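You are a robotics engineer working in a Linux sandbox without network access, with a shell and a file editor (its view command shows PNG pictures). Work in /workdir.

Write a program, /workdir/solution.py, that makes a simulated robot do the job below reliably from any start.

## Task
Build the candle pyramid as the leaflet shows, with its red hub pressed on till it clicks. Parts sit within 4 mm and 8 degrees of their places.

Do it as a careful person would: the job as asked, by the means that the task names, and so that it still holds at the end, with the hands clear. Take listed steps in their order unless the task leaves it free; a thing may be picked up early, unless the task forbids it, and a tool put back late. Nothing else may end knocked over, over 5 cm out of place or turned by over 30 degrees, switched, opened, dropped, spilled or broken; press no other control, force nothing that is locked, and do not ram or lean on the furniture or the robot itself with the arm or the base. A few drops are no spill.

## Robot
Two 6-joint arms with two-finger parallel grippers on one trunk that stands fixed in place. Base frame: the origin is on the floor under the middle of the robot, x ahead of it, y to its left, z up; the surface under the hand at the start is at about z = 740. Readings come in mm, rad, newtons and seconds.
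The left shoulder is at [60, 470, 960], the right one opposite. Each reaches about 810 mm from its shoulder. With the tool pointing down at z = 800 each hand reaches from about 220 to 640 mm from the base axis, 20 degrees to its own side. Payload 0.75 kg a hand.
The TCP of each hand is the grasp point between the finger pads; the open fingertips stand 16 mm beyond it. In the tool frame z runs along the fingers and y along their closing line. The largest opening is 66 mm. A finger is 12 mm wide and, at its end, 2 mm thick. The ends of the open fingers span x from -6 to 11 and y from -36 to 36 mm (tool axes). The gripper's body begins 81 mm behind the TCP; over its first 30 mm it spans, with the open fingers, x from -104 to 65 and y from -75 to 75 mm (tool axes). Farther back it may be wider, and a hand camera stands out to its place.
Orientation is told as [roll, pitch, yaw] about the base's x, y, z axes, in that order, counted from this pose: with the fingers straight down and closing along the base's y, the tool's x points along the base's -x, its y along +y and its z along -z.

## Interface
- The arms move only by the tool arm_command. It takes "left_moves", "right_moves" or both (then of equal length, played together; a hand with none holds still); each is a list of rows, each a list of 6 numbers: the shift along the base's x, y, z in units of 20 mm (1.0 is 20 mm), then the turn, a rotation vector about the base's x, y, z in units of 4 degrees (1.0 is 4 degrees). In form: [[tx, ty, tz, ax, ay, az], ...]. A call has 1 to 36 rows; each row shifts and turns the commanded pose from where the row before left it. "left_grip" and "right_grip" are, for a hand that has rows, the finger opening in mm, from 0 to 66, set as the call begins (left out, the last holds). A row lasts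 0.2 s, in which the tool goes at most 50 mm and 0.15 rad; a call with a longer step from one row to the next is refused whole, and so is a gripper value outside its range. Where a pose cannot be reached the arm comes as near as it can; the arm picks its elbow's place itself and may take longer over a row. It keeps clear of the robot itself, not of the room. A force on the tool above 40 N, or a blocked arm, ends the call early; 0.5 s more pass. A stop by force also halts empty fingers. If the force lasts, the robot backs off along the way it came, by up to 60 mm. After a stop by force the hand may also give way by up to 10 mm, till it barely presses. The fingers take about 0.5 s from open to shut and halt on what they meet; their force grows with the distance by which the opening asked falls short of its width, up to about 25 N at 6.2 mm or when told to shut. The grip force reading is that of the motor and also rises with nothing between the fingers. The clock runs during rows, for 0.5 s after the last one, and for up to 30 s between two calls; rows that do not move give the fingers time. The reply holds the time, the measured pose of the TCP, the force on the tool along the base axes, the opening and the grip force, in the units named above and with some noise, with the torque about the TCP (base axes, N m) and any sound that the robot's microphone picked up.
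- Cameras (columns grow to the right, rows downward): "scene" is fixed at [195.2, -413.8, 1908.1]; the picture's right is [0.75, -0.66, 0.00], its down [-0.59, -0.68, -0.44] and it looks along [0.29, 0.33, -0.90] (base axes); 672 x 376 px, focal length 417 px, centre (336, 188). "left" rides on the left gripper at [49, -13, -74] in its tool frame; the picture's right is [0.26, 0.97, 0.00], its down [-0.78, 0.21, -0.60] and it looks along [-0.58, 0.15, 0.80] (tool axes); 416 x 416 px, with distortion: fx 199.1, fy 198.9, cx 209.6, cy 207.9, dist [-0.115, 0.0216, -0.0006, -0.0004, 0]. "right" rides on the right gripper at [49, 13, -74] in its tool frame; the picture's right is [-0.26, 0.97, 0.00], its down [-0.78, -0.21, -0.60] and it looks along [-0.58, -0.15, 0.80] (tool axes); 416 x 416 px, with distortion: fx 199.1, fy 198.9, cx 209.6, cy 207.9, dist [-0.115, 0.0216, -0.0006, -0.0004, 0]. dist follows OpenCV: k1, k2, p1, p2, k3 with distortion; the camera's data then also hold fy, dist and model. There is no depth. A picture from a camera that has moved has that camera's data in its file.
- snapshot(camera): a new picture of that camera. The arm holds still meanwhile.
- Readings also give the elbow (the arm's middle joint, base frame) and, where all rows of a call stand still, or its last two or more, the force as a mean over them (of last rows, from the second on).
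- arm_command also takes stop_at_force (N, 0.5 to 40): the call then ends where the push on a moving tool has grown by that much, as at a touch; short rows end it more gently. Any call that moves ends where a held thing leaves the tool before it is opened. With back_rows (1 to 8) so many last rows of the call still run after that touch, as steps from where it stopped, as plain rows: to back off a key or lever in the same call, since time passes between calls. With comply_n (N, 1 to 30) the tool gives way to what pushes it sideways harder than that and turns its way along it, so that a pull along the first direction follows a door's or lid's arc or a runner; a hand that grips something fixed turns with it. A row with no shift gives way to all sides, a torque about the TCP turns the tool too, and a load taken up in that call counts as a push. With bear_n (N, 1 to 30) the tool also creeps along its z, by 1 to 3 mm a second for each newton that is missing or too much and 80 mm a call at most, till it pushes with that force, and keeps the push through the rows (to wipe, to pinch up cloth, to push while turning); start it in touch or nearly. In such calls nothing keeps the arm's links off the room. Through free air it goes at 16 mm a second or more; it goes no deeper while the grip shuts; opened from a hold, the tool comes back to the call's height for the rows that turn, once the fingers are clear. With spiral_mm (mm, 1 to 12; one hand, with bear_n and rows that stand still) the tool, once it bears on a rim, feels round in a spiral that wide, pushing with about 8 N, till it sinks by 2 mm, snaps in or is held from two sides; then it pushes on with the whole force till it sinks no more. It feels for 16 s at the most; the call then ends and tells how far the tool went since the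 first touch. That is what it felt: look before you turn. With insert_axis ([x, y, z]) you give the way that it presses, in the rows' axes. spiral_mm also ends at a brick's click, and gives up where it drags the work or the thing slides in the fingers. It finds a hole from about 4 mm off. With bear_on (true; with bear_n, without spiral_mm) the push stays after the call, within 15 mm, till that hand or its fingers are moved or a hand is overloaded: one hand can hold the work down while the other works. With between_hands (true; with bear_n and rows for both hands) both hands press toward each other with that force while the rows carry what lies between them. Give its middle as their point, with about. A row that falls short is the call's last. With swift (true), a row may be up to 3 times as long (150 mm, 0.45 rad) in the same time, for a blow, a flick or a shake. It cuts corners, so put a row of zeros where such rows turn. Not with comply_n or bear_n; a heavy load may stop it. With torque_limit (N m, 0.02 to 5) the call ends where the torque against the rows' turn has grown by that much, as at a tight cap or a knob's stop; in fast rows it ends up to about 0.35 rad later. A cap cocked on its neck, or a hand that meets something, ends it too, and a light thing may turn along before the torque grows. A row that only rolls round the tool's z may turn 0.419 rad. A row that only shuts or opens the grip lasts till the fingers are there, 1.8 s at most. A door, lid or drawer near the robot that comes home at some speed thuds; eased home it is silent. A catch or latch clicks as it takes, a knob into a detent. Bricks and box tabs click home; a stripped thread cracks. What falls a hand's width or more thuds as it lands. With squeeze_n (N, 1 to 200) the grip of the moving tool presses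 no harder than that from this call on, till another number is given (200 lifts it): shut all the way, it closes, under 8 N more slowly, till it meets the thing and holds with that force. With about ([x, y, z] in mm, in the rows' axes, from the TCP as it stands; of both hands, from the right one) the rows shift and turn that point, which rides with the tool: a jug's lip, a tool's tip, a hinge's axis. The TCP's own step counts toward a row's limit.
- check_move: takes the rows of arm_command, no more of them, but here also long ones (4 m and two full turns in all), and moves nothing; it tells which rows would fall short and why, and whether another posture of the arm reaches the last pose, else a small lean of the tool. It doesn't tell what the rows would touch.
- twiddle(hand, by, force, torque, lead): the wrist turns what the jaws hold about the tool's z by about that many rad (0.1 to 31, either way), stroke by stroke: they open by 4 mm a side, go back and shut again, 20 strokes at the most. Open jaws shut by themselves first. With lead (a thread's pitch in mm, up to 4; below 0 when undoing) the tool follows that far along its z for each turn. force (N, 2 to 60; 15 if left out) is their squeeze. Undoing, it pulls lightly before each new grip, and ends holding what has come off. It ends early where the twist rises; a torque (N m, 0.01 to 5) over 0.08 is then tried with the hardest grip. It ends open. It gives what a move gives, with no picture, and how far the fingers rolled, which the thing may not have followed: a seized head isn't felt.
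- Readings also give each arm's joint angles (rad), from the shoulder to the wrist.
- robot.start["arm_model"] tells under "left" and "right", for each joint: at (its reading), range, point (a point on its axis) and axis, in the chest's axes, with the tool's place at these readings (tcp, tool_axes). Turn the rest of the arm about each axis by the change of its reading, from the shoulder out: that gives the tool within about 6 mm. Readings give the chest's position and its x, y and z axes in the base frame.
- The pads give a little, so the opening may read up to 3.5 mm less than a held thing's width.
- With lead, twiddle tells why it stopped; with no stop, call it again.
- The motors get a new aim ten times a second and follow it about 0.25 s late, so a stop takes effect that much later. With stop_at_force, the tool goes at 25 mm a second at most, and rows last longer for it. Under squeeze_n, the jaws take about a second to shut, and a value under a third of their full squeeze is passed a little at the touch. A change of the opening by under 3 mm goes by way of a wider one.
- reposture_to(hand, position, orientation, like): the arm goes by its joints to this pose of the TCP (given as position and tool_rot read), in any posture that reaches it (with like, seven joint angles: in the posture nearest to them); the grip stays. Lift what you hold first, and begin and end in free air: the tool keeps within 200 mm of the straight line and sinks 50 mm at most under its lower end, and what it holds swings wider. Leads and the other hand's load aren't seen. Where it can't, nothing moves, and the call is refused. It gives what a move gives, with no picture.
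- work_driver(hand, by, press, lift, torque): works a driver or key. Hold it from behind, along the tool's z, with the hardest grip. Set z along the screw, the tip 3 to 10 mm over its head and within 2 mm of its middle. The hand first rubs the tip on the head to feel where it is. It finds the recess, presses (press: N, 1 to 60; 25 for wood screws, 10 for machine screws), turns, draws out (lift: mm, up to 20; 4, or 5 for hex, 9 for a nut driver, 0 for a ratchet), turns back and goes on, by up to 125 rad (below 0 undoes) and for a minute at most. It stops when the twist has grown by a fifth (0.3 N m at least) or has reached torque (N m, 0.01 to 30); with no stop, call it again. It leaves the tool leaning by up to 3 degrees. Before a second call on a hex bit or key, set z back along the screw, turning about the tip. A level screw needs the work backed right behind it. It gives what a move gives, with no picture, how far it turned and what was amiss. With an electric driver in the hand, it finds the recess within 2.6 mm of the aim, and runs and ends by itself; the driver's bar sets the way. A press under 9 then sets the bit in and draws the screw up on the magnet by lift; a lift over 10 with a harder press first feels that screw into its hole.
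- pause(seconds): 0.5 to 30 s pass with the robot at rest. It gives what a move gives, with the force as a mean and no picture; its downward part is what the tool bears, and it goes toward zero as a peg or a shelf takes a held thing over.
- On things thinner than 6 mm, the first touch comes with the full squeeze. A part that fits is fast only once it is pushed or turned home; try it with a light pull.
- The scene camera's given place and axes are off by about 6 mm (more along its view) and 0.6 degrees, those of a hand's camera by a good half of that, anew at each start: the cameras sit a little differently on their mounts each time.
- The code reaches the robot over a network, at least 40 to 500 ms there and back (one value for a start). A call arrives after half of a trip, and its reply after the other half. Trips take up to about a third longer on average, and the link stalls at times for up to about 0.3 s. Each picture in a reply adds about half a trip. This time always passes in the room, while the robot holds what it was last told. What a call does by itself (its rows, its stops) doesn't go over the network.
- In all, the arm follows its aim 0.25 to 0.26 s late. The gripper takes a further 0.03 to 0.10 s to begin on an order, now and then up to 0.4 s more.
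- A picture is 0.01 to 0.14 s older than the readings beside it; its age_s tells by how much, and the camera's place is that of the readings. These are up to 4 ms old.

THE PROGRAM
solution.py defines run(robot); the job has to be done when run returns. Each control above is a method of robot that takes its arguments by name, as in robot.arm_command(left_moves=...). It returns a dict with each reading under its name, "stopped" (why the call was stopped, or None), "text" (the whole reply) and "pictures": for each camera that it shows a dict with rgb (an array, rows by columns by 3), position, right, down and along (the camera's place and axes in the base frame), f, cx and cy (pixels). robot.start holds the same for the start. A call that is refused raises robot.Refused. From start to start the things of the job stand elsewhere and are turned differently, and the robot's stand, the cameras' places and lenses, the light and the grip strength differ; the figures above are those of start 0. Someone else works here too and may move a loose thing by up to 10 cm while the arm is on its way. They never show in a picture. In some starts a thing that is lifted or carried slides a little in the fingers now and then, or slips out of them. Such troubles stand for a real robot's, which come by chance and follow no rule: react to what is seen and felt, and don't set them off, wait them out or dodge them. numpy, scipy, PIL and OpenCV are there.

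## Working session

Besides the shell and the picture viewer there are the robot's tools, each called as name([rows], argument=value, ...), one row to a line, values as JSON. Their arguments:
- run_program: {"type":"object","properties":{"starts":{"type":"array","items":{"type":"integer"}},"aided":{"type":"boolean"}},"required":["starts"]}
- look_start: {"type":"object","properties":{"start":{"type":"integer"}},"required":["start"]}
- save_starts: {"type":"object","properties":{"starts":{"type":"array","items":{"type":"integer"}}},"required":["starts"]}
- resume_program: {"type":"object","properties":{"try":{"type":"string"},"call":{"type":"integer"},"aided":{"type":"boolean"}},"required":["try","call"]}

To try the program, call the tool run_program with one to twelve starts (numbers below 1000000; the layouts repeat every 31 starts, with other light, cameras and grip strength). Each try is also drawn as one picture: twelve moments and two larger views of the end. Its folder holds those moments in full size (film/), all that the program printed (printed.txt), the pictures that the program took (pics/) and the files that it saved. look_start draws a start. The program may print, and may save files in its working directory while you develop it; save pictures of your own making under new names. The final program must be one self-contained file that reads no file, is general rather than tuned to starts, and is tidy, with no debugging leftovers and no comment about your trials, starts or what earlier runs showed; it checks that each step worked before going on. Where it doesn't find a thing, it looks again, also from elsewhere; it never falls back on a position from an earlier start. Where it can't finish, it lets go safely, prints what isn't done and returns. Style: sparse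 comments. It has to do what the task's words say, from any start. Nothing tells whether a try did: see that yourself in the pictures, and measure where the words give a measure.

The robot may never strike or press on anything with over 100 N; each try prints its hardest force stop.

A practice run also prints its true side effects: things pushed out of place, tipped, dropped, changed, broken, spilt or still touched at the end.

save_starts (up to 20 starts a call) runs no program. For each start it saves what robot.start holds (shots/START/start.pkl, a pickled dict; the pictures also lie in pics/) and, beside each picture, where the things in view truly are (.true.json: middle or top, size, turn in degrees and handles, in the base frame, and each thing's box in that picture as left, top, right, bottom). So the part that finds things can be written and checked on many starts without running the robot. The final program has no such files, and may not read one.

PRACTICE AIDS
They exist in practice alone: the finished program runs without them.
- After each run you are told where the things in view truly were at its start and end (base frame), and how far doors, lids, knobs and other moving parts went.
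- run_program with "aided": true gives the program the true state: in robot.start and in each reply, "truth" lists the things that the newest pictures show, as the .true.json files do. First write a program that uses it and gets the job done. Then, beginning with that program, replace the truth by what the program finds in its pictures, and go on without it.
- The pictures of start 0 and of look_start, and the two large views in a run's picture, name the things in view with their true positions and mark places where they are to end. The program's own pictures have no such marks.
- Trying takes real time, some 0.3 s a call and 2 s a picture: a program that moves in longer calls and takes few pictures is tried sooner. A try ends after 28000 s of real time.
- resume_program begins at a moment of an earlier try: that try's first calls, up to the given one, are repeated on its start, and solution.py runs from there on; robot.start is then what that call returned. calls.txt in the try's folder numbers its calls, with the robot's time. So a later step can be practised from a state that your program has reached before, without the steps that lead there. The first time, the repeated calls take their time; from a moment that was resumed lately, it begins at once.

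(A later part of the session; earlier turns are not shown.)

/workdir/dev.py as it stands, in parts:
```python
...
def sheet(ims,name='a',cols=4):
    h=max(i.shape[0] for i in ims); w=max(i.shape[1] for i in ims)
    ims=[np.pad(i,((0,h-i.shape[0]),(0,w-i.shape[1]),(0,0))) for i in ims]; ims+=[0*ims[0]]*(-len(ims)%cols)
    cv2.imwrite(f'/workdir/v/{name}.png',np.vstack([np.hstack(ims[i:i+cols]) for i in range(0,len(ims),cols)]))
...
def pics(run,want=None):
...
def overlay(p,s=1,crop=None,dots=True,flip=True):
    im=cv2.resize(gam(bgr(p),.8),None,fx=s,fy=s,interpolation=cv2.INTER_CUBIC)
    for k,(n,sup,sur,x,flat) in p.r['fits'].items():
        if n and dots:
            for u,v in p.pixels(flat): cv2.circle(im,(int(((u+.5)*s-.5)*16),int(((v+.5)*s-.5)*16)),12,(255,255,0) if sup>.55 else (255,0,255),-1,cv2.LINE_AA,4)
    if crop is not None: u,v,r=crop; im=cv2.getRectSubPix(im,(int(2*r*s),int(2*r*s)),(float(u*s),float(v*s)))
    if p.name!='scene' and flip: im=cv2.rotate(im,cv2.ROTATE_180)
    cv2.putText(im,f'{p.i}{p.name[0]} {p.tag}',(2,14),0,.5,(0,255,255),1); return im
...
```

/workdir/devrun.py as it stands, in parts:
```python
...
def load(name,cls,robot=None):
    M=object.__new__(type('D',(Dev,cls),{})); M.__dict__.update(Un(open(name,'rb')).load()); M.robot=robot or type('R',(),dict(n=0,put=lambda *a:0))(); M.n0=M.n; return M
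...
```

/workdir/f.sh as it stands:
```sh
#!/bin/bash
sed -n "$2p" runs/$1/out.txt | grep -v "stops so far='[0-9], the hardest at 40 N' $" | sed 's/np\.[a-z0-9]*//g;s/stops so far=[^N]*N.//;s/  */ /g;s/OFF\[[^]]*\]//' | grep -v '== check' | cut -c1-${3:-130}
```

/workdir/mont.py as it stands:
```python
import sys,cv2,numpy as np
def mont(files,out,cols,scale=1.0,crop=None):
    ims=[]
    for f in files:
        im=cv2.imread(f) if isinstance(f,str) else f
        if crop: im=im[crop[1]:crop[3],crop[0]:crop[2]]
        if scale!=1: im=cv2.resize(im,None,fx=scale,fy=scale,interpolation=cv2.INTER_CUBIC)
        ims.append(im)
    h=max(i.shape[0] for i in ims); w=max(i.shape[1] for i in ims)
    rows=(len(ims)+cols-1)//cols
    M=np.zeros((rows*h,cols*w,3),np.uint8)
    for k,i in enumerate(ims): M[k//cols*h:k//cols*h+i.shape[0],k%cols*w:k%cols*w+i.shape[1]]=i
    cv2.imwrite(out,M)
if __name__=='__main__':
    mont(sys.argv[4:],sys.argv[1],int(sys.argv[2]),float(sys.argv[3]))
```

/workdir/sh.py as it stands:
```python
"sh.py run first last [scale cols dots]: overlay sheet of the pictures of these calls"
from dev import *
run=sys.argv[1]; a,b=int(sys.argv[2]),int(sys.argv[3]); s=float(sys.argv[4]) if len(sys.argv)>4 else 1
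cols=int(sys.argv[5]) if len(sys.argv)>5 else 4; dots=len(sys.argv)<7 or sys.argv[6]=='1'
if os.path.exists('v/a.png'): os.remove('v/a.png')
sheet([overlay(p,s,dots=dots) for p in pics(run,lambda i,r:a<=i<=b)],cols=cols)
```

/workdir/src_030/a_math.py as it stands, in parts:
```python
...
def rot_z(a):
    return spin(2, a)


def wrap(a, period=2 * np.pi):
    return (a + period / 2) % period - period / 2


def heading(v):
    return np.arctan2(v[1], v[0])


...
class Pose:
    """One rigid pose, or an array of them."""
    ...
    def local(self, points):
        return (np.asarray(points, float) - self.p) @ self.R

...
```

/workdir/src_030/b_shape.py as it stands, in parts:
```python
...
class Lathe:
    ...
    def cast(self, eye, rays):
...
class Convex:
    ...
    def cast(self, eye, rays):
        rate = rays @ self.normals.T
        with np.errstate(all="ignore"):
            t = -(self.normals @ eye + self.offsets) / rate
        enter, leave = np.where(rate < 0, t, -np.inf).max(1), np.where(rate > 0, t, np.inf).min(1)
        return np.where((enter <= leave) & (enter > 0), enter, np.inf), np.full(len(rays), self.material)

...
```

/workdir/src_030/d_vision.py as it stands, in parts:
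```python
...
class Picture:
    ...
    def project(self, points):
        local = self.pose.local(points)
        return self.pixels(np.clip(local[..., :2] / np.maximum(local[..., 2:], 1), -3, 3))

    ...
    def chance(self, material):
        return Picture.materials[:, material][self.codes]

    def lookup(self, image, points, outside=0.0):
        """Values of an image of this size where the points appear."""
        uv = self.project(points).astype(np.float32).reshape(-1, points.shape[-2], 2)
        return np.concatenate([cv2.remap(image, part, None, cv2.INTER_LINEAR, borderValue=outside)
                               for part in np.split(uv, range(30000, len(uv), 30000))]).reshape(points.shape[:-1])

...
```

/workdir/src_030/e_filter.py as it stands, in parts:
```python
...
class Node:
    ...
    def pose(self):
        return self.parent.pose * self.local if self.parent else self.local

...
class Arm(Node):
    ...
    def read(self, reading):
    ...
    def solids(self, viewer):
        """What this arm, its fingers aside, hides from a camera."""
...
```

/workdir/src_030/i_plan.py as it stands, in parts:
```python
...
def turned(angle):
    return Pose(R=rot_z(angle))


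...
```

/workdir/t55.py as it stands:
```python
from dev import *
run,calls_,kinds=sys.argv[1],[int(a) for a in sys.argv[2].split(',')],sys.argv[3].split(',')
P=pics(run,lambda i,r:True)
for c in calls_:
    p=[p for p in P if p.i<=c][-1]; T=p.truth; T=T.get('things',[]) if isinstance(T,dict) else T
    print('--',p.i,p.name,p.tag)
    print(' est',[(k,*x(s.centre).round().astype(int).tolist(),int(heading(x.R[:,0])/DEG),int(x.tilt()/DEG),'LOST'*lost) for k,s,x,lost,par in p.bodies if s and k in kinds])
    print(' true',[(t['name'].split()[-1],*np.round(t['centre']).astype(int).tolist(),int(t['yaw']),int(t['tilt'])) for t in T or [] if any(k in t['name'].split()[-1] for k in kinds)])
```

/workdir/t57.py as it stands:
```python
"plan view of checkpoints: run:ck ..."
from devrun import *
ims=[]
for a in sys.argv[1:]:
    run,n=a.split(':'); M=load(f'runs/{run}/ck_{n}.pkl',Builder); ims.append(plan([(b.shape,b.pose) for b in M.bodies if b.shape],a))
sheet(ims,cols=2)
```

```bash
cd /workdir; ./f.sh 030_start224 1,12 200; ./f.sh 030_start224 13,400 125 | grep -v "^[0-9]* \(over\|far\|pushed\|at grip\|closed\|lifted\|thread\)" | awk '$1>495 || $1<60 || $1 ~ /^[a-z]/' | uniq | head -90
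```

```text
5 scene discover 3.1s [('leaflet', 1, 669, -36, 1.0), ('yoke', 2, 277, -349, 1.0), ('hub', 3, 379, -516, 1.0), ('turntable', 4, 644, -426, 0.85), ('rack', 8, 423, 139, 0.96), ('rack', 7, 245, 107, 0.8
7 left discover 2.5s [('base', 0, 402, -157, 0.84), ('tree', 10, 339, 188, 1.0), ('vane', 14, 402, 214, 1.0), ('vane', 14, 402, 112, 1.0), ('vane', 13, 576, 377, 0.98), ('vane', 13, 573, -6, 0.98), ('
10 right discover 1.5s [('rack', 6, 470, -411, 0.9), ('pillar', 9, 471, -310, 0.99), ('pillar', 9, 470, -356, 0.99), ('pillar', 9, 470, -401, 0.99), ('tree', 10, 253, -238, 1.0), ('vane', 13, 327, -68
13 left discover 0.6s [('candle', 12, 225, 187, 1.0), ('candle', 12, 230, 142, 1.0), ('candle', 12, 220, 232, 1.0), ('vane', 13, 323, -46, 0.84)] unsure tr0.1 tr va0.2
15 right discover 0.3s [] unsure tr0.1 tr va0.2
17 left discover 0.2s [] unsure tr0.1 tr va0.2
19 right discover 0.3s [] unsure tr va0.2
21 left discover 0.2s [('tree', 10, 552, 62, 0.92)] unsure 
29 at grip [ 0.53 -0.75 -1.34 -0.52 -0.47 0.67]
35 closed 4.8 [-2.51 3.82 -2.85 0.72 0.67 -0.17]
37 lifted 4.8 [-0.98 -0.89 0.19 1.59 -2.53 -1.86]
37 put down vane 2.74 [363. 49. 756.] 36.0
46 site [ 403. -154. 740.] 6.54 [(2.7, array([ 360., -130.]))]
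57 put down base 3.1 [ 360. -130. 740.] 0.0
504 sits candle after 1 [-0.15 0.28 -0.64] 0.1 0.8
504 hub [(0.72, 'right', 0)]
504 take [ 373. -519. 740.] 0.11 grip [-3. 1. 11.] 30.0
543 !! heard='snap'heard: snap 
550 sits hub after 2 [-0.37 0.14 0.59] 0.3 0.8
550 vane [(1.86, 'right', 0), (1.75, 'right', 0), (1.7, 'right', 0), (1.7, 'right', 0), (1.75, 'right', 0), (2.72, 'right', 0
550 take [366. 48. 752.] 36.1 grip [3. 0. 5.] 15.0
585 !! heard='thud, thud'heard: thud, thud 
588 sits vane after 1 [-0.92 -0.04 0.86] 0.58 0.4
588 vane [(4.19, 'left', -20), (5.46, 'left', 40), (3.6, 'left', -20)]
594 retraced hub [ 0. 0. 0. 0.06 -0.13 24. ] [-0.13 0.57 -0.56 -0. -0.08 -3.61] 83 0.54 1.02
594 turned right -20.0 [ 0.03 0.26 -0.09 0.02 -0.04 0.42]
594 vane [(5.15, 'left', -20), (6.14, 'left', 40), (4.24, 'left', -20)]
598 retraced hub [ 0. 0. 0. 0.08 -0.11 26. ] [-0.4 0.24 0.07 0.07 -0.12 -5.9 ] 89 0.53 1.01
598 turned right -20.0 [ 0.24 -0.02 -0.08 0. -0.06 -0.1 ]
598 vane [(5.77, 'left', -20), (6.8, 'left', 40), (4.5, 'left', 0)]
598 take [404. 216. 765.] 3.05 grip [3. 0. 5.] 45.0
652 sits vane after 2 [0.28 0.34 0.81] 1.71 0.4
652 vane [(5.66, 'left', 80), (5.93, 'left', -80)]
659 turned right 80.0 [-0.02 -0.08 -0.04 0.54 -2.08 73.85]
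659 vane []
672 put down vane 4.54 [324. 444. 756.] 36.0
681 vane [(4.94, 'left', 0)]
681 take [323. 444. 756.] 36.73 grip [12. 0. 5.] 30.0
719 retraced vane [ 0. 0. 0. -0.78 -0.37 61.99] [-0.5 0.81 0.3 0.22 -0.64 -2.37] 90 0.01 0.92
720 retraced vane [ 0. 0. 0. 0.62 0.17 -52. ] [-1.71 2.5 0.46 0.05 0.1 -8.47] 71 0.0 1.02
725 sits vane after 2 [0.02 0.13 0.78] 1.68 0.4
725 vane []
735 put down vane 3.66 [245. 424. 756.] 36.0
750 vane [(4.39, 'left', 60)]
756 retraced vane [ 0. 0. 0. -0.29 -2.5 65.95] [-2.12 -1.66 0.19 0.55 -0.34 -5.47] 44 0.09 0.99
756 turned right 60.0 [ -0.3 0.02 0.07 1.14 -2.29 111.6 ]
756 vane []
772 put down vane 3.78 [363. 116. 756.] 36.0
783 vane [(2.24, 'right', 0), (2.61, 'right', 0), (2.58, 'right', 0)]
783 take [363. 119. 756.] 35.96 grip [3. 0. 5.] 15.0
810 retraced vane [ 0. 0. 0. 0.14 1.49 -31.96] [-13.03 -0.02 0.25 0.57 -0.39 1.74] 53 0.0 0.83
827 retraced vane [0. 0. 0. 0. 0. 0.] [-1.94 -3.78 0.05 -0.15 -0.01 0.11] 53 0.13 1.02
880 sits vane after 6 [-0.34 0.24 0.79] 1.94 0.4
880 vane []
895 put down vane 3.8 [374. 411. 756.] 36.0
909 vane [(3.94, 'left', 0)]
909 take [377. 411. 756.] 38.6 grip [12. 0. 5.] 30.0
949 sits vane after 1 [0.14 0.34 0.82] 1.82 0.4
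949 vane []
960 lost vane [575. -5. 755.]
960 left discover 0.8s [] unsure va-0.1
vane: the vane is not where it was; trying again
969 scene discover 0.0s [] unsure va0.0
971 right discover 0.8s [('vane', 20, 582, -2, 0.96)] unsure 
971 vane []
976 down [-5. 3.1 4.8] [3.9 0.32 2.46]
977 shoved [-11.8 13.1 6.7] [ -6.03 -50.64 -0. ] [ 3.31 -39.31 2. ]
978 lost vane [578. -37. 745.]
981 scene discover 0.0s [] unsure va-0.0
983 right discover 0.0s [] unsure 
983 vane []
vane: out of reach; trying again
985 vane []
vane: out of reach; trying again
987 vane []
vane: out of reach; trying again
989 vane []
vane: out of reach; trying again
991 vane []
vane: out of reach; trying again
993 vane []
vane: out of reach; trying again
995 vane []
vane: out of reach; trying again
997 vane []
vane: out of reach; trying again
Not in place: 1 x vane
cpu 247.755847039 calls 1001
```

```bash
cd /workdir; python t55.py 030_start224 21,550,588,594,598,660,720,756,772,960,971,983 vane | sed "s/'vane', //g;s/, ''//g" | cut -c1-260; python t57.py 030_start224:21 030_start224:949; cp v/a.png v/b.png; python sh.py 030_start224 952 983 0.8 4
```

```text
-- 21 left 
 est [(457, 215, 765, 0, 2), (457, 115, 765, 0, 3), (558, 333, 747, -117, 35), (572, -55, 747, -95, 36), (285, 400, 748, 103, 35), (377, -42, 749, 6, 40)]
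 true [(558, 332, 747, -117, 36), (458, 215, 765, 0, 2), (287, 399, 747, 103, 36), (458, 115, 765, 0, 2)]
-- 550 right done hub
 est [(456, 216, 765, 0, 3), (456, 115, 765, 0, 3), (557, 334, 748, -116, 35), (571, -55, 748, -95, 37), (284, 400, 747, 103, 35), (352, 98, 746, 104, 36)]
 true [(558, 332, 747, -117, 36), (458, 215, 765, 0, 2), (287, 399, 747, 103, 36), (458, 115, 765, 0, 2)]
-- 588 right done vane
 est [(456, 216, 765, 0, 3), (456, 115, 765, 0, 3), (556, 333, 748, -116, 35), (571, -55, 748, -95, 37), (284, 400, 747, 103, 35), (356, -55, 984, 94, 0)]
 true [(558, 332, 747, -117, 36), (458, 215, 765, 0, 2), (287, 399, 747, 103, 36), (458, 115, 765, 0, 2)]
-- 594 right turn
 est [(456, 216, 765, 0, 3), (456, 115, 765, 0, 3), (556, 333, 748, -116, 35), (571, -55, 748, -95, 37), (284, 400, 747, 103, 35), (356, -56, 984, 94, 0)]
 true [(558, 332, 747, -117, 36), (458, 215, 765, 0, 2), (287, 399, 747, 103, 36), (458, 115, 765, 0, 2)]
-- 598 right turn
 est [(456, 216, 765, 0, 3), (456, 115, 765, 0, 3), (556, 333, 748, -116, 35), (571, -55, 748, -95, 37), (284, 400, 747, 103, 35), (356, -56, 984, 94, 0)]
 true [(558, 332, 747, -117, 36), (458, 215, 765, 0, 2), (287, 399, 747, 103, 36), (458, 115, 765, 0, 2)]
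-- 659 right turn
 est [(311, -192, 980, -131, 3), (456, 115, 765, 0, 3), (556, 333, 748, -116, 35), (571, -54, 748, -95, 37), (284, 400, 747, 103, 35), (289, -122, 984, 168, 2)]
 true [(558, 332, 747, -117, 36), (312, -192, 979, -131, 3), (287, 399, 747, 103, 36), (457, 116, 764, 0, 3)]
-- 720 right set vane
 est [(310, -182, 982, -134, 2), (343, -59, 985, 104, 0), (557, 333, 748, -116, 35), (571, -55, 748, -95, 37), (284, 400, 748, 103, 35), (292, -111, 983, 164, 1)]
 true [(558, 332, 747, -117, 36), (312, -182, 981, -135, 2), (287, 399, 747, 103, 36), (344, -60, 984, 105, 0)]
-- 756 right turn
 est [(435, -165, 979, -22, 4), (309, -181, 982, -143, 3), (556, 334, 748, -116, 35), (571, -54, 748, -95, 37), (256, 372, 748, -77, 34), (375, -209, 979, -83, 3)]
 true [(558, 332, 747, -117, 36), (377, -210, 979, -84, 4), (260, 371, 747, -77, 36), (306, -104, 985, 153, 2)]
-- 772 left pick vane
 est [(435, -165, 979, -22, 4), (309, -181, 982, -143, 3), (556, 334, 748, -116, 35), (571, -54, 748, -94, 37), (256, 372, 787, -79, 35), (375, -209, 979, -83, 3)]
 true [(558, 332, 747, -117, 36), (377, -210, 979, -84, 4), (258, 370, 786, -80, 36), (306, -104, 985, 153, 2)]
-- 960 left pick vane
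 est [(405, -185, 983, -53, 1), (288, -136, 982, -172, 2), (317, -68, 982, 126, 2), (571, -56, 747, -94, 36, 'LOST'), (390, -59, 982, 67, 2), (333, -193, 983, -113, 0)]
 true [(318, -69, 981, 127, 2), (406, -185, 982, -53, 1), (391, -60, 982, 67, 2), (290, -136, 981, -173, 2)]
-- 971 right pick vane
 est [(403, -185, 983, -53, 1), (286, -136, 982, -172, 2), (315, -68, 982, 126, 2), (577, -53, 752, -96, 83), (388, -59, 982, 67, 2), (331, -193, 983, -113, 0)]
 true [(318, -69, 981, 127, 2), (406, -185, 982, -53, 1), (391, -60, 982, 67, 2), (290, -136, 981, -173, 2)]
-- 983 right shove
 est [(403, -186, 983, -53, 1), (286, -137, 982, -172, 2), (314, -69, 982, 126, 2), (571, -83, 755, -100, 84), (387, -60, 982, 67, 2), (330, -194, 983, -113, 0)]
 true [(318, -69, 981, 127, 2), (406, -185, 982, -53, 1), (391, -60, 982, 67, 2), (290, -136, 981, -173, 2), (576, -77, 751, -101, 84)]
```

View /workdir/v/b.png

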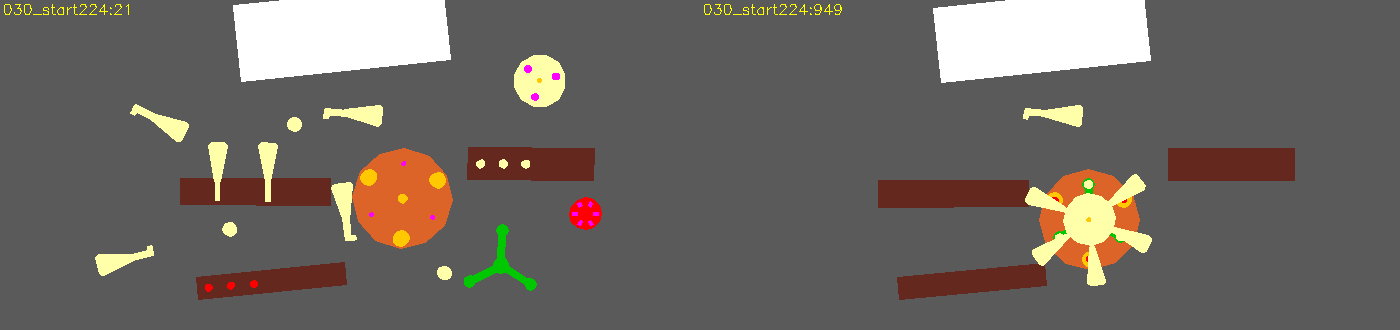

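View /workdir/v/a.png

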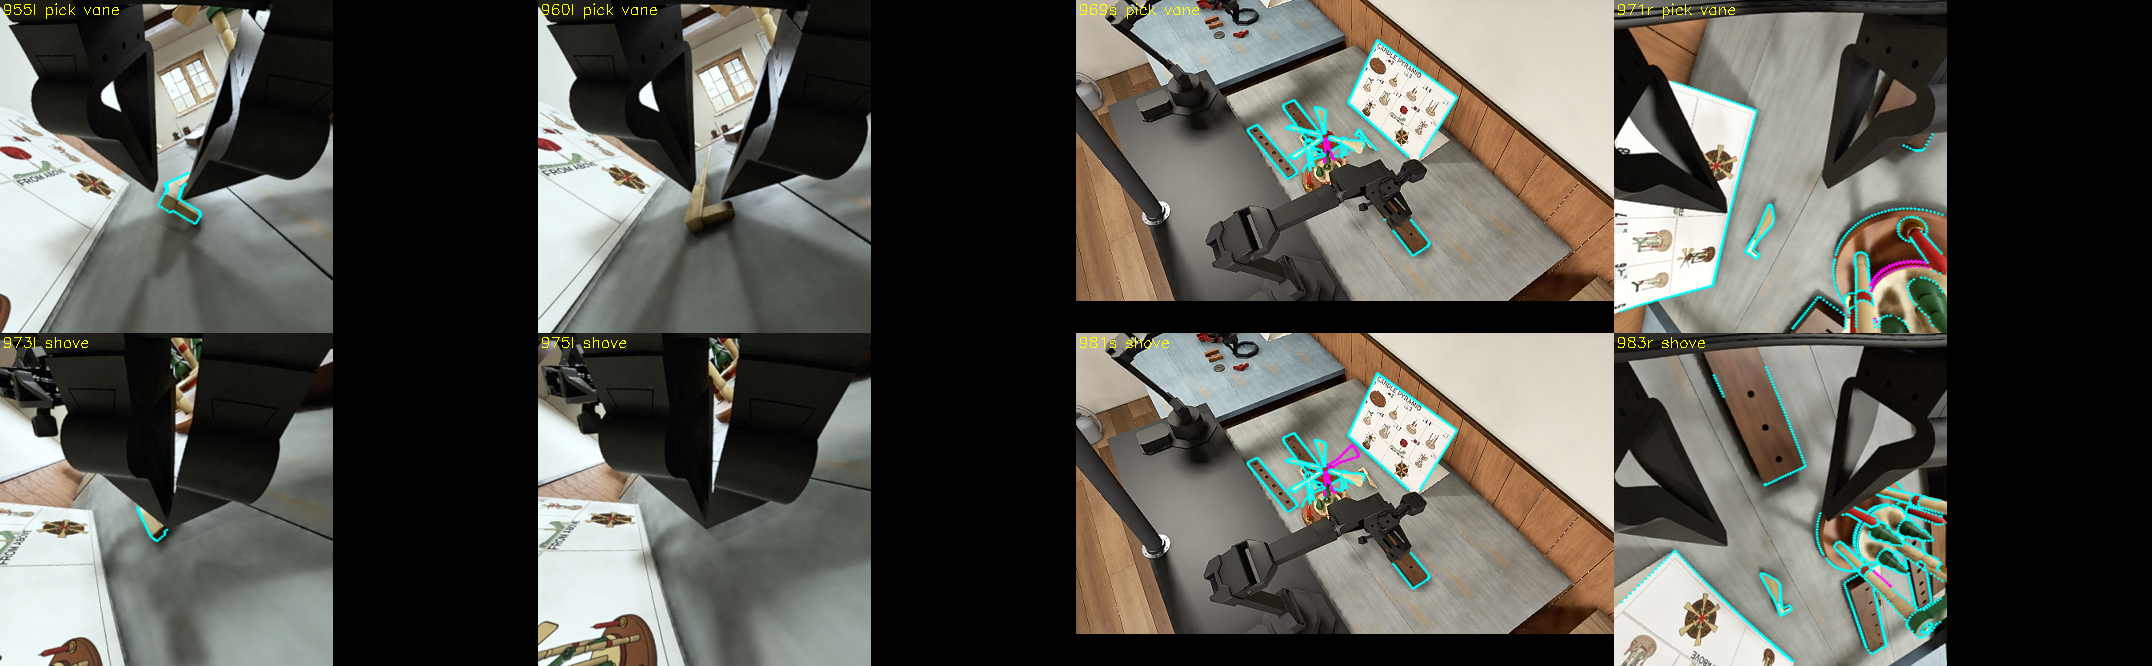

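```bash
cd /workdir; cat sh.py | head -20; cat > t59.py <<'E'
from dev import *
P=pics('030_start224',lambda i,r:i in(594,719,720,756))
ims=[]
for p in P:
    im=np.ascontiguousarray(p.rgb.astype(np.uint8))
    for k,s,x,lost,par in p.bodies:
        if k=='vane' and par=='hub':
            for u,v in p.project(x([(t,0,4.8) for t in (0,30,65,80,95)])): cv2.circle(im,(int(u),int(v)),2,(0,255,255),-1)
    cv2.putText(im,str(p.i)+p.name,(2,14),0,.5,(255,255,0)); ims.append(cv2.resize(im,(333,333)))
sheet(ims,cols=4)
E
python t59.py
```

```text
"sh.py run first last [scale cols dots]: overlay sheet of the pictures of these calls"
from dev import *
run=sys.argv[1]; a,b=int(sys.argv[2]),int(sys.argv[3]); s=float(sys.argv[4]) if len(sys.argv)>4 else 1
cols=int(sys.argv[5]) if len(sys.argv)>5 else 4; dots=len(sys.argv)<7 or sys.argv[6]=='1'
if os.path.exists('v/a.png'): os.remove('v/a.png')
sheet([overlay(p,s,dots=dots) for p in pics(run,lambda i,r:a<=i<=b)],cols=cols)
```

View /workdir/v/a.png

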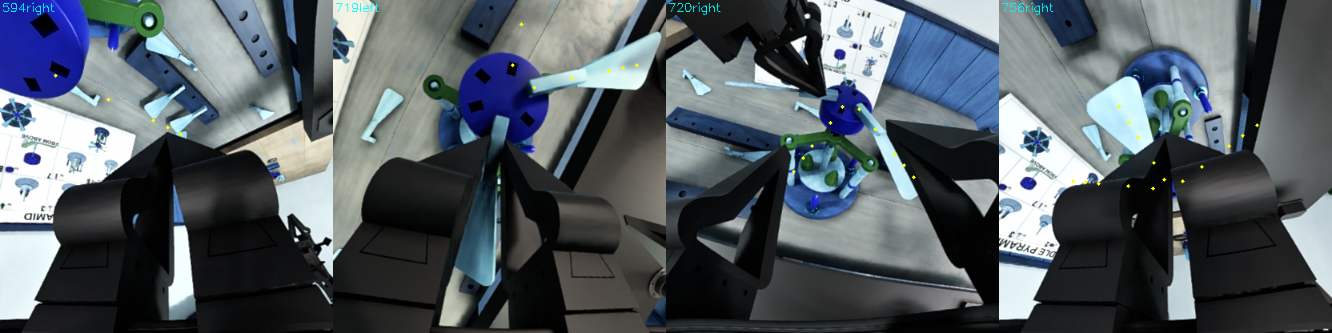

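```bash
cd /workdir; cat dev.py | cut -c1-220
```

```text
import os,pickle,glob,json,sys,time
os.environ['OMP_NUM_THREADS']=os.environ['OPENBLAS_NUM_THREADS']='1'
for _f in sorted(glob.glob('/workdir/src/*.py')): exec(compile(open(_f).read(),_f,'exec'))
from mont import mont
np.set_printoptions(precision=2,suppress=True,linewidth=200)
NAMES='TABLE WOOD DARK BRASS CREAM RED GREEN RACK BLACK PALE ANY'.split()
PAL=np.array([(128,128,128),(40,100,220),(255,0,255),(0,200,255),(170,255,255),(0,0,255),(0,200,0),(30,40,100),(0,0,0),(255,255,255),(255,128,0)],np.uint8)
def rough_table():
    axis=((np.arange(LEVELS)+0.5)/LEVELS)**2*2.8
    x=colour_features(np.stack(np.meshgrid(axis,axis,axis,indexing='ij'),-1).reshape(-1,3))
    G=[(TABLE,(0,0,-.1),(.13,.13,.4)),(WOOD,(1.15,-.8,-.45),(.25,.35,.3)),(DARK,(.5,-.3,-1.9),(.6,.5,.5)),(BRASS,(.6,-2.2,-.5),(.4,.8,.7)),(CREAM,(.15,-.55,.3),(.15,.25,.25)),
       (RED,(3,-.2,-.8),(.8,.5,.5)),(GREEN,(-1.1,-1,-.8),(.5,.5,.5)),(RACK,(1,-.6,-1.2),(.3,.35,.35)),(BLACK,(0,0,-2),(.25,.25,.7)),(PALE,(0,0,.55),(.15,.15,.15))]
    P=np.zeros((len(x),10))
    for m,mu,s in G: P[:,m]=(1+(((x-mu)/s)**2).sum(1)/6)**-4.5/np.prod(s)**.5
    P/=P.sum(1,keepdims=True)
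    P[:,DARK]=P[:,BLACK]=P[:,DARK]+P[:,BLACK]
    return P.astype(np.float32)
def snaps(f):
    "list of (picture, last reading) from an exploration log"
    L=pickle.load(open(f,'rb')); out=[]; r=L[0][2]
    for e in L:
        if 'left_position' in e[2]: r=e[2]
        if e[0] in('snapshot','start'):
            for n,d in e[2]['pictures'].items():
                p=Picture(n,d); p.reading=r; p.truth=e[2].get('truth'); out.append(p)
    for n in ('left','right','scene'):
        W=[w for w in (p.table_colour() for p in out if p.name==n) if w is not None]
        for p in out:
            if p.name==n and W: p.white=np.median(W,0)
    return out
def bgr(p): return np.ascontiguousarray(p.rgb[...,::-1].astype(np.uint8))
def seg(p): return PAL[Picture.materials.argmax(1)[p.classify(p.rgb)]]
def draw(p,outs=(),s=2,crop=None,pts=None,found=True,flip=True):
    im=cv2.resize(bgr(p),None,fx=s,fy=s,interpolation=cv2.INTER_CUBIC)
    def dot(uv,c,r=1):
        for u,v in uv: cv2.circle(im,(int(((u+.5)*s-.5)*16),int(((v+.5)*s-.5)*16)),int(r*16),c,-1,cv2.LINE_AA,4)
    for o in outs:
        dot(p.pixels(o.flat),(255,255,0),0.9)
        if found and hasattr(o,'offsets'): dot(p.pixels(o.flat+o.normals*o.offsets[0][:,None]/p.f[0])[o.strength[0]>0],(255,0,255),0.6)
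    if pts is not None: dot(p.project(pts),(0,255,0),1.5)
    if crop is not None:
        u,v,r=crop; im=cv2.getRectSubPix(im,(int(2*r*s),int(2*r*s)),(float(u*s),float(v*s)))
    return cv2.rotate(im,cv2.ROTATE_180) if p.name!='scene' and flip else im
def shift_search(p,scene,idx,rng=30):
    "coarse: turn the camera so that the solids' outlines meet their colours"
    sc=np.zeros((2*rng+1,2*rng+1)); pad=rng+4
    for k in idx:
        o=Outline(p,scene,k,5)
        for m in set(o.inner):
            if m==DARK: continue
            c=np.pad(cv2.GaussianBlur(p.chance(*((WOOD,RACK) if m in(WOOD,RACK) else (m,))),(0,0),1),pad,mode='edge'); s=o.inner==m
            for sg in (-1,1):
                for u,v in p.pixels(o.flat[s]+sg*3*o.normals[s]/p.f[0]).round().astype(int):
                    sc-=sg*c[v+pad-rng:v+pad+rng+1,u+pad-rng:u+pad+rng+1]
    v,u=np.unravel_index(sc.argmax(),sc.shape)
    c=scene[idx[0]][1].p; uv=p.project(c); a,b=p.rays([uv,uv+(u-rng,v-rng)])
    p.pose=Pose(p.pose.p,turn_onto(b,a)@p.pose.R)
def fit_cam(p,scene,idx,sched=(8,5,3,2),sig=(15,15,15,.08,.08,.08)):
    for reach in sched:
        O=[Outline(p,scene,k) for k in idx]
        for o in O: o.search(p,reach)
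        for it in range(4):
            H=np.diag(1/np.array(sig)**2); g=H@p.told.twist_to(p.pose); rs=[]
            for o,k in zip(O,idx):
                r,w,J=o.misfit(p.pose,scene[k][1],p.f[0],max(0.8,reach/(1.2+it)))
                J=-J@lever(scene[k][1].p-p.pose.p); w=w*2; H+=J.T*w@J; g+=J.T@(w*r); rs+=list(r[w>0])
            p.pose=p.pose.moved(-np.linalg.solve(H,g))
    p.cov=np.linalg.inv(H); p.outs=O; rs=np.abs(rs)
    return (rs<1).sum(),sum(len(o.points) for o in O),np.median(rs) if len(rs) else 9
def rectify(p,pose,half,px=4,centre=(0,0)):
    a=(np.arange(int(2*half*px))+.5)/px-half
    X,Y=np.meshgrid(a+centre[0],-a+centre[1])
    return np.ascontiguousarray(np.clip(p.sample(p.project(pose(np.stack([X,Y,0*X],-1)))),0,255).astype(np.uint8)[...,::-1])
def grid(im,half,px,centre=(0,0),step=10):
    im=im.copy(); n=im.shape[0]
    for a in np.arange(-400,400,step):
        u=int(round((a-centre[0]+half)*px)); v=int(round((half-(a-centre[1]))*px))
        if 0<=u<n: im[::3,u]=(255,255,0); cv2.putText(im,str(a),(u+1,12),0,.35,(255,255,0))
        if 0<=v<n: im[v,::3]=(255,255,0); cv2.putText(im,str(a),(1,v-2),0,.35,(255,255,0))
    return im
def truth_pose(t):
    return Pose([*t['centre'][:2],t['foot_top_z'][0]],rot_z(t['yaw']*DEG))
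class FakeRobot:
    def __init__(s,start): s.start=start
def from_truth(E,truth,kinds=None,sig=.4):
    SH=dict(base=BASE,pillar=PILLAR,yoke=YOKE)
    for t in truth:
        k=t['name'].split()[-1].rstrip('0123456789')
        if k in SH and t['tilt']<1:
            E.bodies.append(Body(E.known,k,SH[k],truth_pose(t)*Pose([0,-18*(k=='yoke'),0]),variances((sig,sig,.2),(.05,.05,sig)if k!='pillar' else .5)))
def replay(run,setup=from_truth,verbose=False):
    L=pickle.load(open(f'/workdir/runs/{run}/log.pkl','rb')); E=Eyes(FakeRobot(L[0][2])); E.truth=L[0][2].get('truth'); setup(E,E.truth); P=[]
    for e in L:
        if 'left_position' in e[2]:
            for a in E.arms.values(): a.read(e[2])
        if e[0] in('snapshot','start'):
            for n,d in e[2]['pictures'].items():
                t=time.time(); p=E.develop(n,d); before=p.pose; E.study(p); p.scene=E.scene(); P.append(p); p.arms={k:(a.pose,a.width,a.q) for k,a in E.arms.items()}
                p.sig=np.sqrt(np.diag(E.cameras[n].slopes()@E.known.cov@E.cameras[n].slopes().T))
                if verbose: print(len(P)-1,n,'%.2fs'%(time.time()-t),before.twist_to(p.pose)/U6,' '.join('%s:%d/%.2f/%.0f'%(getattr(b,'kind','fing')[:4],f.count,f.support,getattr(f,'surprise',-1)) for b,f in p.fits.items
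    return E,P
U6=np.array([1,1,1,DEG,DEG,DEG])
def show(p,s=2,**k): return draw(p,[f.outline for f in p.fits.values() if f.count],s,**k)
def sheet(ims,name='a',cols=4):
    h=max(i.shape[0] for i in ims); w=max(i.shape[1] for i in ims)
    ims=[np.pad(i,((0,h-i.shape[0]),(0,w-i.shape[1]),(0,0))) for i in ims]; ims+=[0*ims[0]]*(-len(ims)%cols)
    cv2.imwrite(f'/workdir/v/{name}.png',np.vstack([np.hstack(ims[i:i+cols]) for i in range(0,len(ims),cols)]))
def cal(run):
    T,D=pickle.load(open(f'/workdir/cal_{run}.pkl','rb')); P=[]
    for d in D:
        p=Picture.__new__(Picture); p.__dict__.update(d); p.pose=p.told=Pose(*d['pose']); p.rgb=p.rgb.astype(np.float32); P.append(p)
    return {t['name'].split()[-1]:t for t in T},P
def gam(im,g=.6): return (255*(im/255.)**g).astype(np.uint8)
def tool_of(p,h): a=p.arms[h]; return Pose(a[0],a[1])
def side(p,pose,half,px,c,step=10):
    d=p.pose.p-pose.p; z=pose.R[:,2]; n=unit(d-z*(d@z)); pl=Pose(pose.p,np.array([cross(z,n),z,n]).T)
    return grid(gam(rectify(p,pl,half,px,c),.8),half,px,c,step)
def top(p,pose,half,px,c=(0,0),step=10): return grid(gam(rectify(p,pose,half,px,c),.7),half,px,c,step)
SHAPES=[BASE,LEAFLET,YOKE,HUB,TURNTABLE,PILLAR,TREE,CANDLE,VANE,*RACKS.values()]
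def rundir(run): return glob.glob(f'/workdir/runs/{run}')[0]
def stream(run):
    f=open(rundir(run)+'/log.pks','rb'); L=[]
    while True:
        try: L.append(pickle.load(f))
        except Exception: return L
def files(run,L):
    F=sorted(glob.glob(rundir(run)+'/pics/*.png'),key=lambda f:int(os.path.basename(f).split('_')[0])); out={}
    for n in ('left','right','scene'):
        I=[i for i,e in enumerate(L) if n in (e[2].get('pictures') or {})]; G=[f for f in F if f.endswith(n+'.png')]
        for i,f in zip(I[::-1],G[::-1]) if len(G)>=len(I) else zip(I,G): out[i,n]=f
    return out
def calls(run):
    "the calls of a run, with their pictures"
    L=[e for e in stream(run) if e[0]!='pic']; F=files(run,L)
    for i,e in enumerate(L):
        for n,d in (e[2].get('pictures') or {}).items():
            im=cv2.imread(F[i,n])
            if im is not None: d['rgb']=im[...,::-1]
    return L
def pics(run,want=None):
    "pictures of a run with the estimate of their time"
    S=stream(run); L=[e for e in S if e[0]!='pic']; out={}; F=files(run,L)
    for _,i,r in (e for e in S if e[0]=='pic'):
        if (i,r['name']) not in F or want is not None and not want(i,r): continue
        out[i,r['name']]=r
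    P=[]
    for (i,n),r in out.items():
        p=Picture(n,dict(L[i][2]['pictures'][n],rgb=cv2.imread(F[i,n])[...,::-1]))
        p.i=i; p.pose=Pose(*r['pose']); p.white=r['white']; p.r=r; p.tag=r['tag']; p.truth=L[i][2].get('truth')
        p.bodies=[(k,None if s is None else SHAPES[s],Pose(*x),lost,par) for k,s,x,lost,par in r['bodies']]
        p.solids=[(s,x) for k,s,x,lost,par in p.bodies if s and not lost]
        for a,w,q in r['arms'].values(): p.solids+=[(fingers(w),Pose(*a)),(hand_body(w),Pose(*a))]
        P.append(p)
    return P
def overlay(p,s=1,crop=None,dots=True,flip=True):
    im=cv2.resize(gam(bgr(p),.8),None,fx=s,fy=s,interpolation=cv2.INTER_CUBIC)
    for k,(n,sup,sur,x,flat) in p.r['fits'].items():
        if n and dots:
            for u,v in p.pixels(flat): cv2.circle(im,(int(((u+.5)*s-.5)*16),int(((v+.5)*s-.5)*16)),12,(255,255,0) if sup>.55 else (255,0,255),-1,cv2.LINE_AA,4)
    if crop is not None: u,v,r=crop; im=cv2.getRectSubPix(im,(int(2*r*s),int(2*r*s)),(float(u*s),float(v*s)))
    if p.name!='scene' and flip: im=cv2.rotate(im,cv2.ROTATE_180)
    cv2.putText(im,f'{p.i}{p.name[0]} {p.tag}',(2,14),0,.5,(0,255,255),1); return im
def plan(solids,name=''):
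    im=np.full((330,700,3),90,np.uint8)
    for s,x in solids:
        for pc in s.pieces:
            c=x(pc.corners()); uv=np.stack([(650-c[:,1])/2,(800-c[:,0])/2],1).round().astype(np.int32); col=PAL[int(np.ravel(pc.material)[0])].tolist()
            cv2.fillConvexPoly(im,cv2.convexHull(uv),col)
    cv2.putText(im,name,(2,14),0,.5,(0,255,255),1); return im
```

```bash
cd /workdir; cat > t60.py <<'E'
from dev import *
rg=np.random.default_rng(0)
def old(pic,vanes,rotor,scene,slots):
    blades=np.vstack([v([(x,0,4.8) for x in (65,80,95)]) for v in vanes]); angles=np.arange(-120,121,2)*DEG
    points=(rotor*Pose(R=rot_z(angles)))(rotor.local(blades))
    score=pic.lookup(pic.chance(CREAM)+0.6*pic.chance(BLACK),points,0.6).sum(1)/3
    return angles[(np.convolve(score,np.ones(5)/5,'same')-0.35*np.abs(angles)).argmax()]
def new(pic,vanes,rotor,scene,slots,prior=1.0,neg=1.0):
    hub,filled=slots
    points=(hub*Pose(R=rot_z(np.arange(0,360,2)*DEG))*SLOTS[0])([(x,0,4.8) for x in (50,65,80,95)])
    rays=points.reshape(-1,3)-pic.pose.p
    depth,_,material=cast(scene,pic.pose.p,rays/norm(rays,axis=1,keepdims=True))
    telling=(depth>norm(rays,axis=1))&(material!=CREAM)&(material!=PALE)
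    blade=(pic.lookup(2*pic.chance(CREAM)-1,points)*telling.reshape(-1,4)).mean(1)
    steps=np.arange(-62,63)
    score=sum((1 if f else -neg)*blade[(30*k+steps)%180] for k,f in enumerate(filled))
    return 2*DEG*steps[(np.convolve(score,np.ones(5)/5,'same')-prior*2*DEG*np.abs(steps)).argmax()]
res={}
for run in ['030_start%d'%n for n in (218,221,222,224,228,229,236,240,243,246)]:
    P=pics(run,lambda i,r:any(b[0]=='vane' and b[4]=='hub' for b in r['bodies']) and i%2==0)
    for p in P:
        idx=[i for i,b in enumerate(p.bodies) if b[0]=='vane' and b[4]=='hub']
        F=[p.r['fits'][i] for i in idx if i in p.r['fits'] and p.r['fits'][i][0]>25]
        if not F or min(f[1] for f in F)<.6 or len(idx)==6 or (run.endswith('224') and 588<p.i<812): continue
        hub=[b[2] for b in p.bodies if b[0]=='hub'][0]
        filled=[any(abs(wrap(heading(hub.R.T@p.bodies[i][2].R[:,0])-k*np.pi/3))<.4 for i in idx) for k in range(6)]
        scene=[(s,x) for i,(k,s,x,lost,par) in enumerate(p.bodies) if s and not lost and i not in idx]+p.solids[-4:]+[(STAND,Pose())]
        scene+=[(CAMERA_BODY,Pose(*a)) for n,(a,w,q) in p.r['arms'].items() if n!=p.name]
        for e in (8,-15,30,-60):
            T=hub*turned(e*DEG)*hub.inv(); V=[T*p.bodies[i][2] for i in idx]
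            for name,f,kw in (('old',old,{}),('new',new,{}),('new.5',new,dict(neg=.5)),('newp.5',new,dict(prior=.5))):
                a=f(p,V,T*hub,scene,(T*hub,filled),**kw); res.setdefault((name,e),[]).append((abs(a/DEG+e),run[-3:],p.i,round(a/DEG)))
for k,v in sorted(res.items()):
    er=np.array([x[0] for x in v]); print(k,len(er),'>5: %d'%(er>5).sum(),'>25: %d'%(er>25).sum(),[x[1:] for x in v if x[0]>25][:4] if k[0]=='new' else '')
E
time python t60.py
```

```text
('new', -60) 297 >5: 151 >25: 128 [('218', 648, -28), ('218', 668, -16), ('218', 676, -14), ('218', 680, -16)]
('new', -15) 297 >5: 66 >25: 23 [('218', 822, -48), ('218', 990, -36), ('222', 596, -12), ('222', 612, -32)]
('new', 8) 297 >5: 69 >25: 17 [('218', 820, 76), ('218', 822, -70), ('221', 566, 26), ('222', 596, 26)]
('new', 30) 297 >5: 106 >25: 70 [('218', 740, 48), ('218', 772, 6), ('218', 786, 4), ('218', 794, 0)]
('new.5', -60) 297 >5: 132 >25: 118 
('new.5', -15) 297 >5: 40 >25: 6 
('new.5', 8) 297 >5: 47 >25: 4 
('new.5', 30) 297 >5: 76 >25: 50 
('newp.5', -60) 297 >5: 134 >25: 109 
('newp.5', -15) 297 >5: 75 >25: 40 
('newp.5', 8) 297 >5: 80 >25: 38 
('newp.5', 30) 297 >5: 106 >25: 79 
('old', -60) 297 >5: 136 >25: 128 
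('old', -15) 297 >5: 32 >25: 13 
('old', 8) 297 >5: 39 >25: 9 
('old', 30) 297 >5: 68 >25: 40 
real	0m56.315s
user	0m53.968s
sys	0m1.114s
```

```bash
cd /workdir; python - <<'E'
s=open('t60.py').read()
s=s.replace("prior=1.0,neg=1.0","prior=1.0,neg=0,b=.5").replace("2*pic.chance(CREAM)-1","2*(pic.chance(CREAM)-np.float32(b))")
s=s.replace("(('old',old,{}),('new',new,{}),('new.5',new,dict(neg=.5)),('newp.5',new,dict(prior=.5)))","(('new',new,{}),('newb.35',new,dict(b=.35)),('newp.6',new,dict(prior=.6)),('newp.6b.35',new,dict(prior=.6,b=.35)))")
open('t60.py','w').write(s)
E
python t60.py
```

```text
('new', -60) 297 >5: 174 >25: 165 [('218', 668, 16), ('218', 672, 16), ('218', 676, 0), ('218', 680, 0)]
('new', -15) 297 >5: 29 >25: 2 [('222', 738, -16), ('240', 690, -12)]
('new', 8) 297 >5: 35 >25: 0 []
('new', 30) 297 >5: 57 >25: 38 [('218', 822, 18), ('218', 902, 0), ('218', 910, 0), ('218', 922, 0)]
('newb.35', -60) 297 >5: 159 >25: 149 
('newb.35', -15) 297 >5: 29 >25: 0 
('newb.35', 8) 297 >5: 34 >25: 0 
('newb.35', 30) 297 >5: 50 >25: 29 
('newp.6', -60) 297 >5: 101 >25: 90 
('newp.6', -15) 297 >5: 27 >25: 4 
('newp.6', 8) 297 >5: 33 >25: 1 
('newp.6', 30) 297 >5: 49 >25: 28 
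('newp.6b.35', -60) 297 >5: 97 >25: 84 
('newp.6b.35', -15) 297 >5: 22 >25: 1 
('newp.6b.35', 8) 297 >5: 32 >25: 1 
('newp.6b.35', 30) 297 >5: 43 >25: 21 
```

```bash
cd /workdir; python sh.py 030_start224 578 598 0.8 4; ./f.sh 030_start224 150,260 150 | awk '$1>560 && $1<600'; grep -h "thud" runs/030_*/out.txt runs/029_*/out.txt | cut -c1-60 | head; ls runs/030_start224 | grep -v ck_
```

```text
561 closed 4.6 [-1.62 0.6 1.38 0.36 0.28 -0.08]
563 lifted 4.6 [ 0.52 0.02 0.43 -0.2 -0.37 0.81]
568 far [-2.6 -1.5 23.1] tilt [-3.7 0.3] yaw 0.9 sig 0.9 Fz 0.7 0 R:yo83/95,tu21/95,va67/68,ba41/100,hu199/98 L:tu74/71,yo159/93,va142/85,ba57/91,hu15
573 over [-0.4 -1.2 22.1] tilt [ 0.4 -0.2] yaw 0.4 sig 0.3 Fz -4.0 5 R:yo86/96,tu27/100,va63/80,ba57/91,hu189/98 L:tu75/72,yo157/94,va127/77,ba57/96,h
580 pushed [-1.3 -0.4 10.1] tilt [ 0.7 -0.3] yaw 0.3 sig 0.3 Fz 1.7 .2 R:yo83/92,tu30/96,va57/98,ba60/96,hu196/98 L:tu76/71,yo159/93,va85/85,ba58/94,h
583 pushed [-0.2 -0.1 0. ] tilt [-0.2 0.5] yaw 0.5 sig 0.3 Fz 3.5 R:yo77/88,tu22/100,va52/96,ba50/94,hu205/100 L:tu73/71,yo155/94,va50/98,ba57/94,hu13
585 !! heard='thud, thud'heard: thud, thud 
588 sits vane after 1 [-0.92 -0.04 0.86] 0.58 0.4
588 vane [(4.19, 'left', -20), (5.46, 'left', 40), (3.6, 'left', -20)]
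594 retraced hub [ 0. 0. 0. 0.06 -0.13 24. ] [-0.13 0.57 -0.56 -0. -0.08 -3.61] 83 0.54 1.02
594 turned right -20.0 [ 0.03 0.26 -0.09 0.02 -0.04 0.42]
594 vane [(5.15, 'left', -20), (6.14, 'left', 40), (4.24, 'left', -20)]
598 retraced hub [ 0. 0. 0. 0.08 -0.11 26. ] [-0.4 0.24 0.07 0.07 -0.12 -5.9 ] 89 0.53 1.01
598 turned right -20.0 [ 0.24 -0.02 -0.08 0. -0.06 -0.1 ]
598 vane [(5.77, 'left', -20), (6.8, 'left', 40), (4.5, 'left', 0)]
598 take [404. 216. 765.] 3.05 grip [3. 0. 5.] 45.0
585 !! heard='thud, thud'heard: thud, thud 
840 !! heard='thud'heard: thud 
876 !! heard='thud, thud' stops so far='5, the hardest at 40
686 !! heard='thud, thud' stops so far='2, the hardest at 40
calls.txt
film
film.png
log.pks
out.txt
pics
printed.txt
solution.py
```

View /workdir/v/a.png

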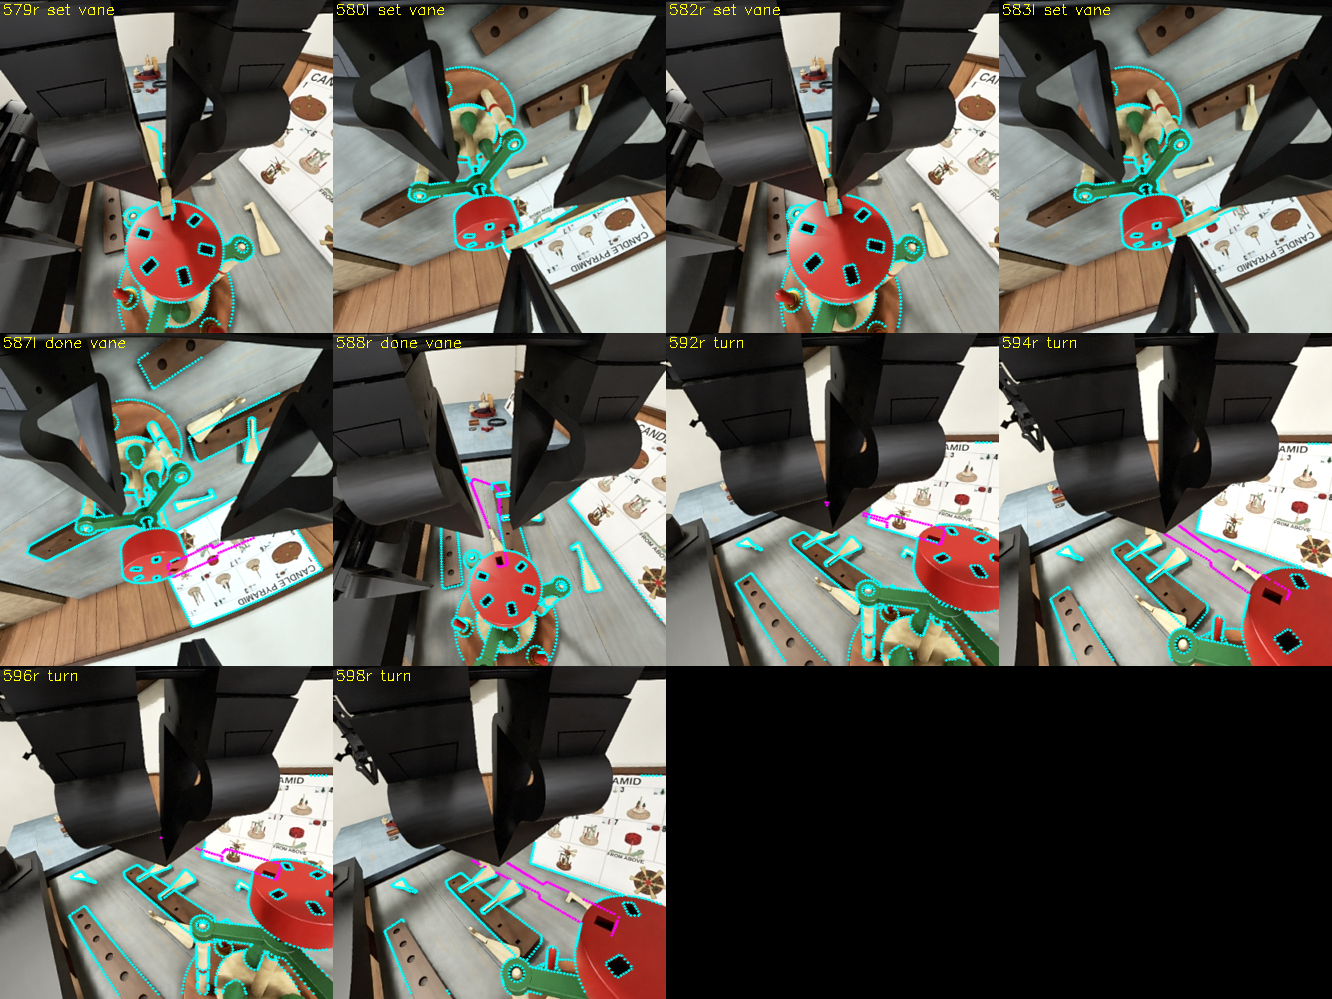

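```bash
cd /workdir; cat > t61.py <<'E'
from dev import *
import collections
for n in range(31):
    T={}
    for f in glob.glob(f'shots/{n}/pics/*.true.json'):
        j=json.load(open(f)); j=j.get('things',j) if isinstance(j,dict) else j
        for t in j:
            if 'vane' in t['name'].split()[-1]: T[t['name']]=t
    odd=[(np.round(t['centre']).tolist(),round(t['yaw']),round(t['tilt'])) for t in T.values() if not(t['tilt']<5 or 33<t['tilt']<39)]
    if odd: print(n,len(T),odd)
P=pics('030_start224',lambda i,r:i in(10,13,24,27,29,37,46,555,563,580))
ims=[]
for p in P:
    b=p.bodies[[i for i,b in enumerate(p.bodies) if b[0]=='vane'][5]]
    u,v=p.project(b[2]((25,0,0))[None])[0]; d=norm(b[2].p-p.pose.p); r=np.clip(199*60/d,30,110)
    ims.append(cv2.resize(overlay(p,3,(u,v,r)),(260,260)))
sheet(ims,cols=5)
E
python t61.py; grep -h "closed [3-7]\." runs/02[5-9]*/out.txt runs/030*/out.txt | cut -c1-20 | tr '\n' ';'
```

```text
589 closed 7.7 [ 0.5;647 closed 7.8 [ 0.3;696 closed 7.8 [-1.8;869 closed 7.8 [ 0.5;736 closed 7.7 [ 1.4;789 closed 7.8 [-0.7;851 closed 7.8 [-0.6;64 closed 7.8 [-2.3 ;482 closed 7.9 [-1.1;613 closed 7.8 [-2.0;698 closed 7.8 [ 1.1;837 closed 7.9 [-0.5;942 closed 7.9 [-0.4;35 closed 4.8 [-2.51;561 closed 4.6 [-1.6;770 closed 7.9 [-0.3;804 closed 7.9 [-0.5;73 closed 7.8 [ 1.94;888 closed 7.9 [-0.3;625 closed 7.9 [ 1.9;705 closed 7.8 [ 0.5;727 closed 7.8 [-0.2;793 closed 7.8 [-0.2;590 closed 7.8 [ 0.9;757 closed 7.6 [ 3.7;
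```

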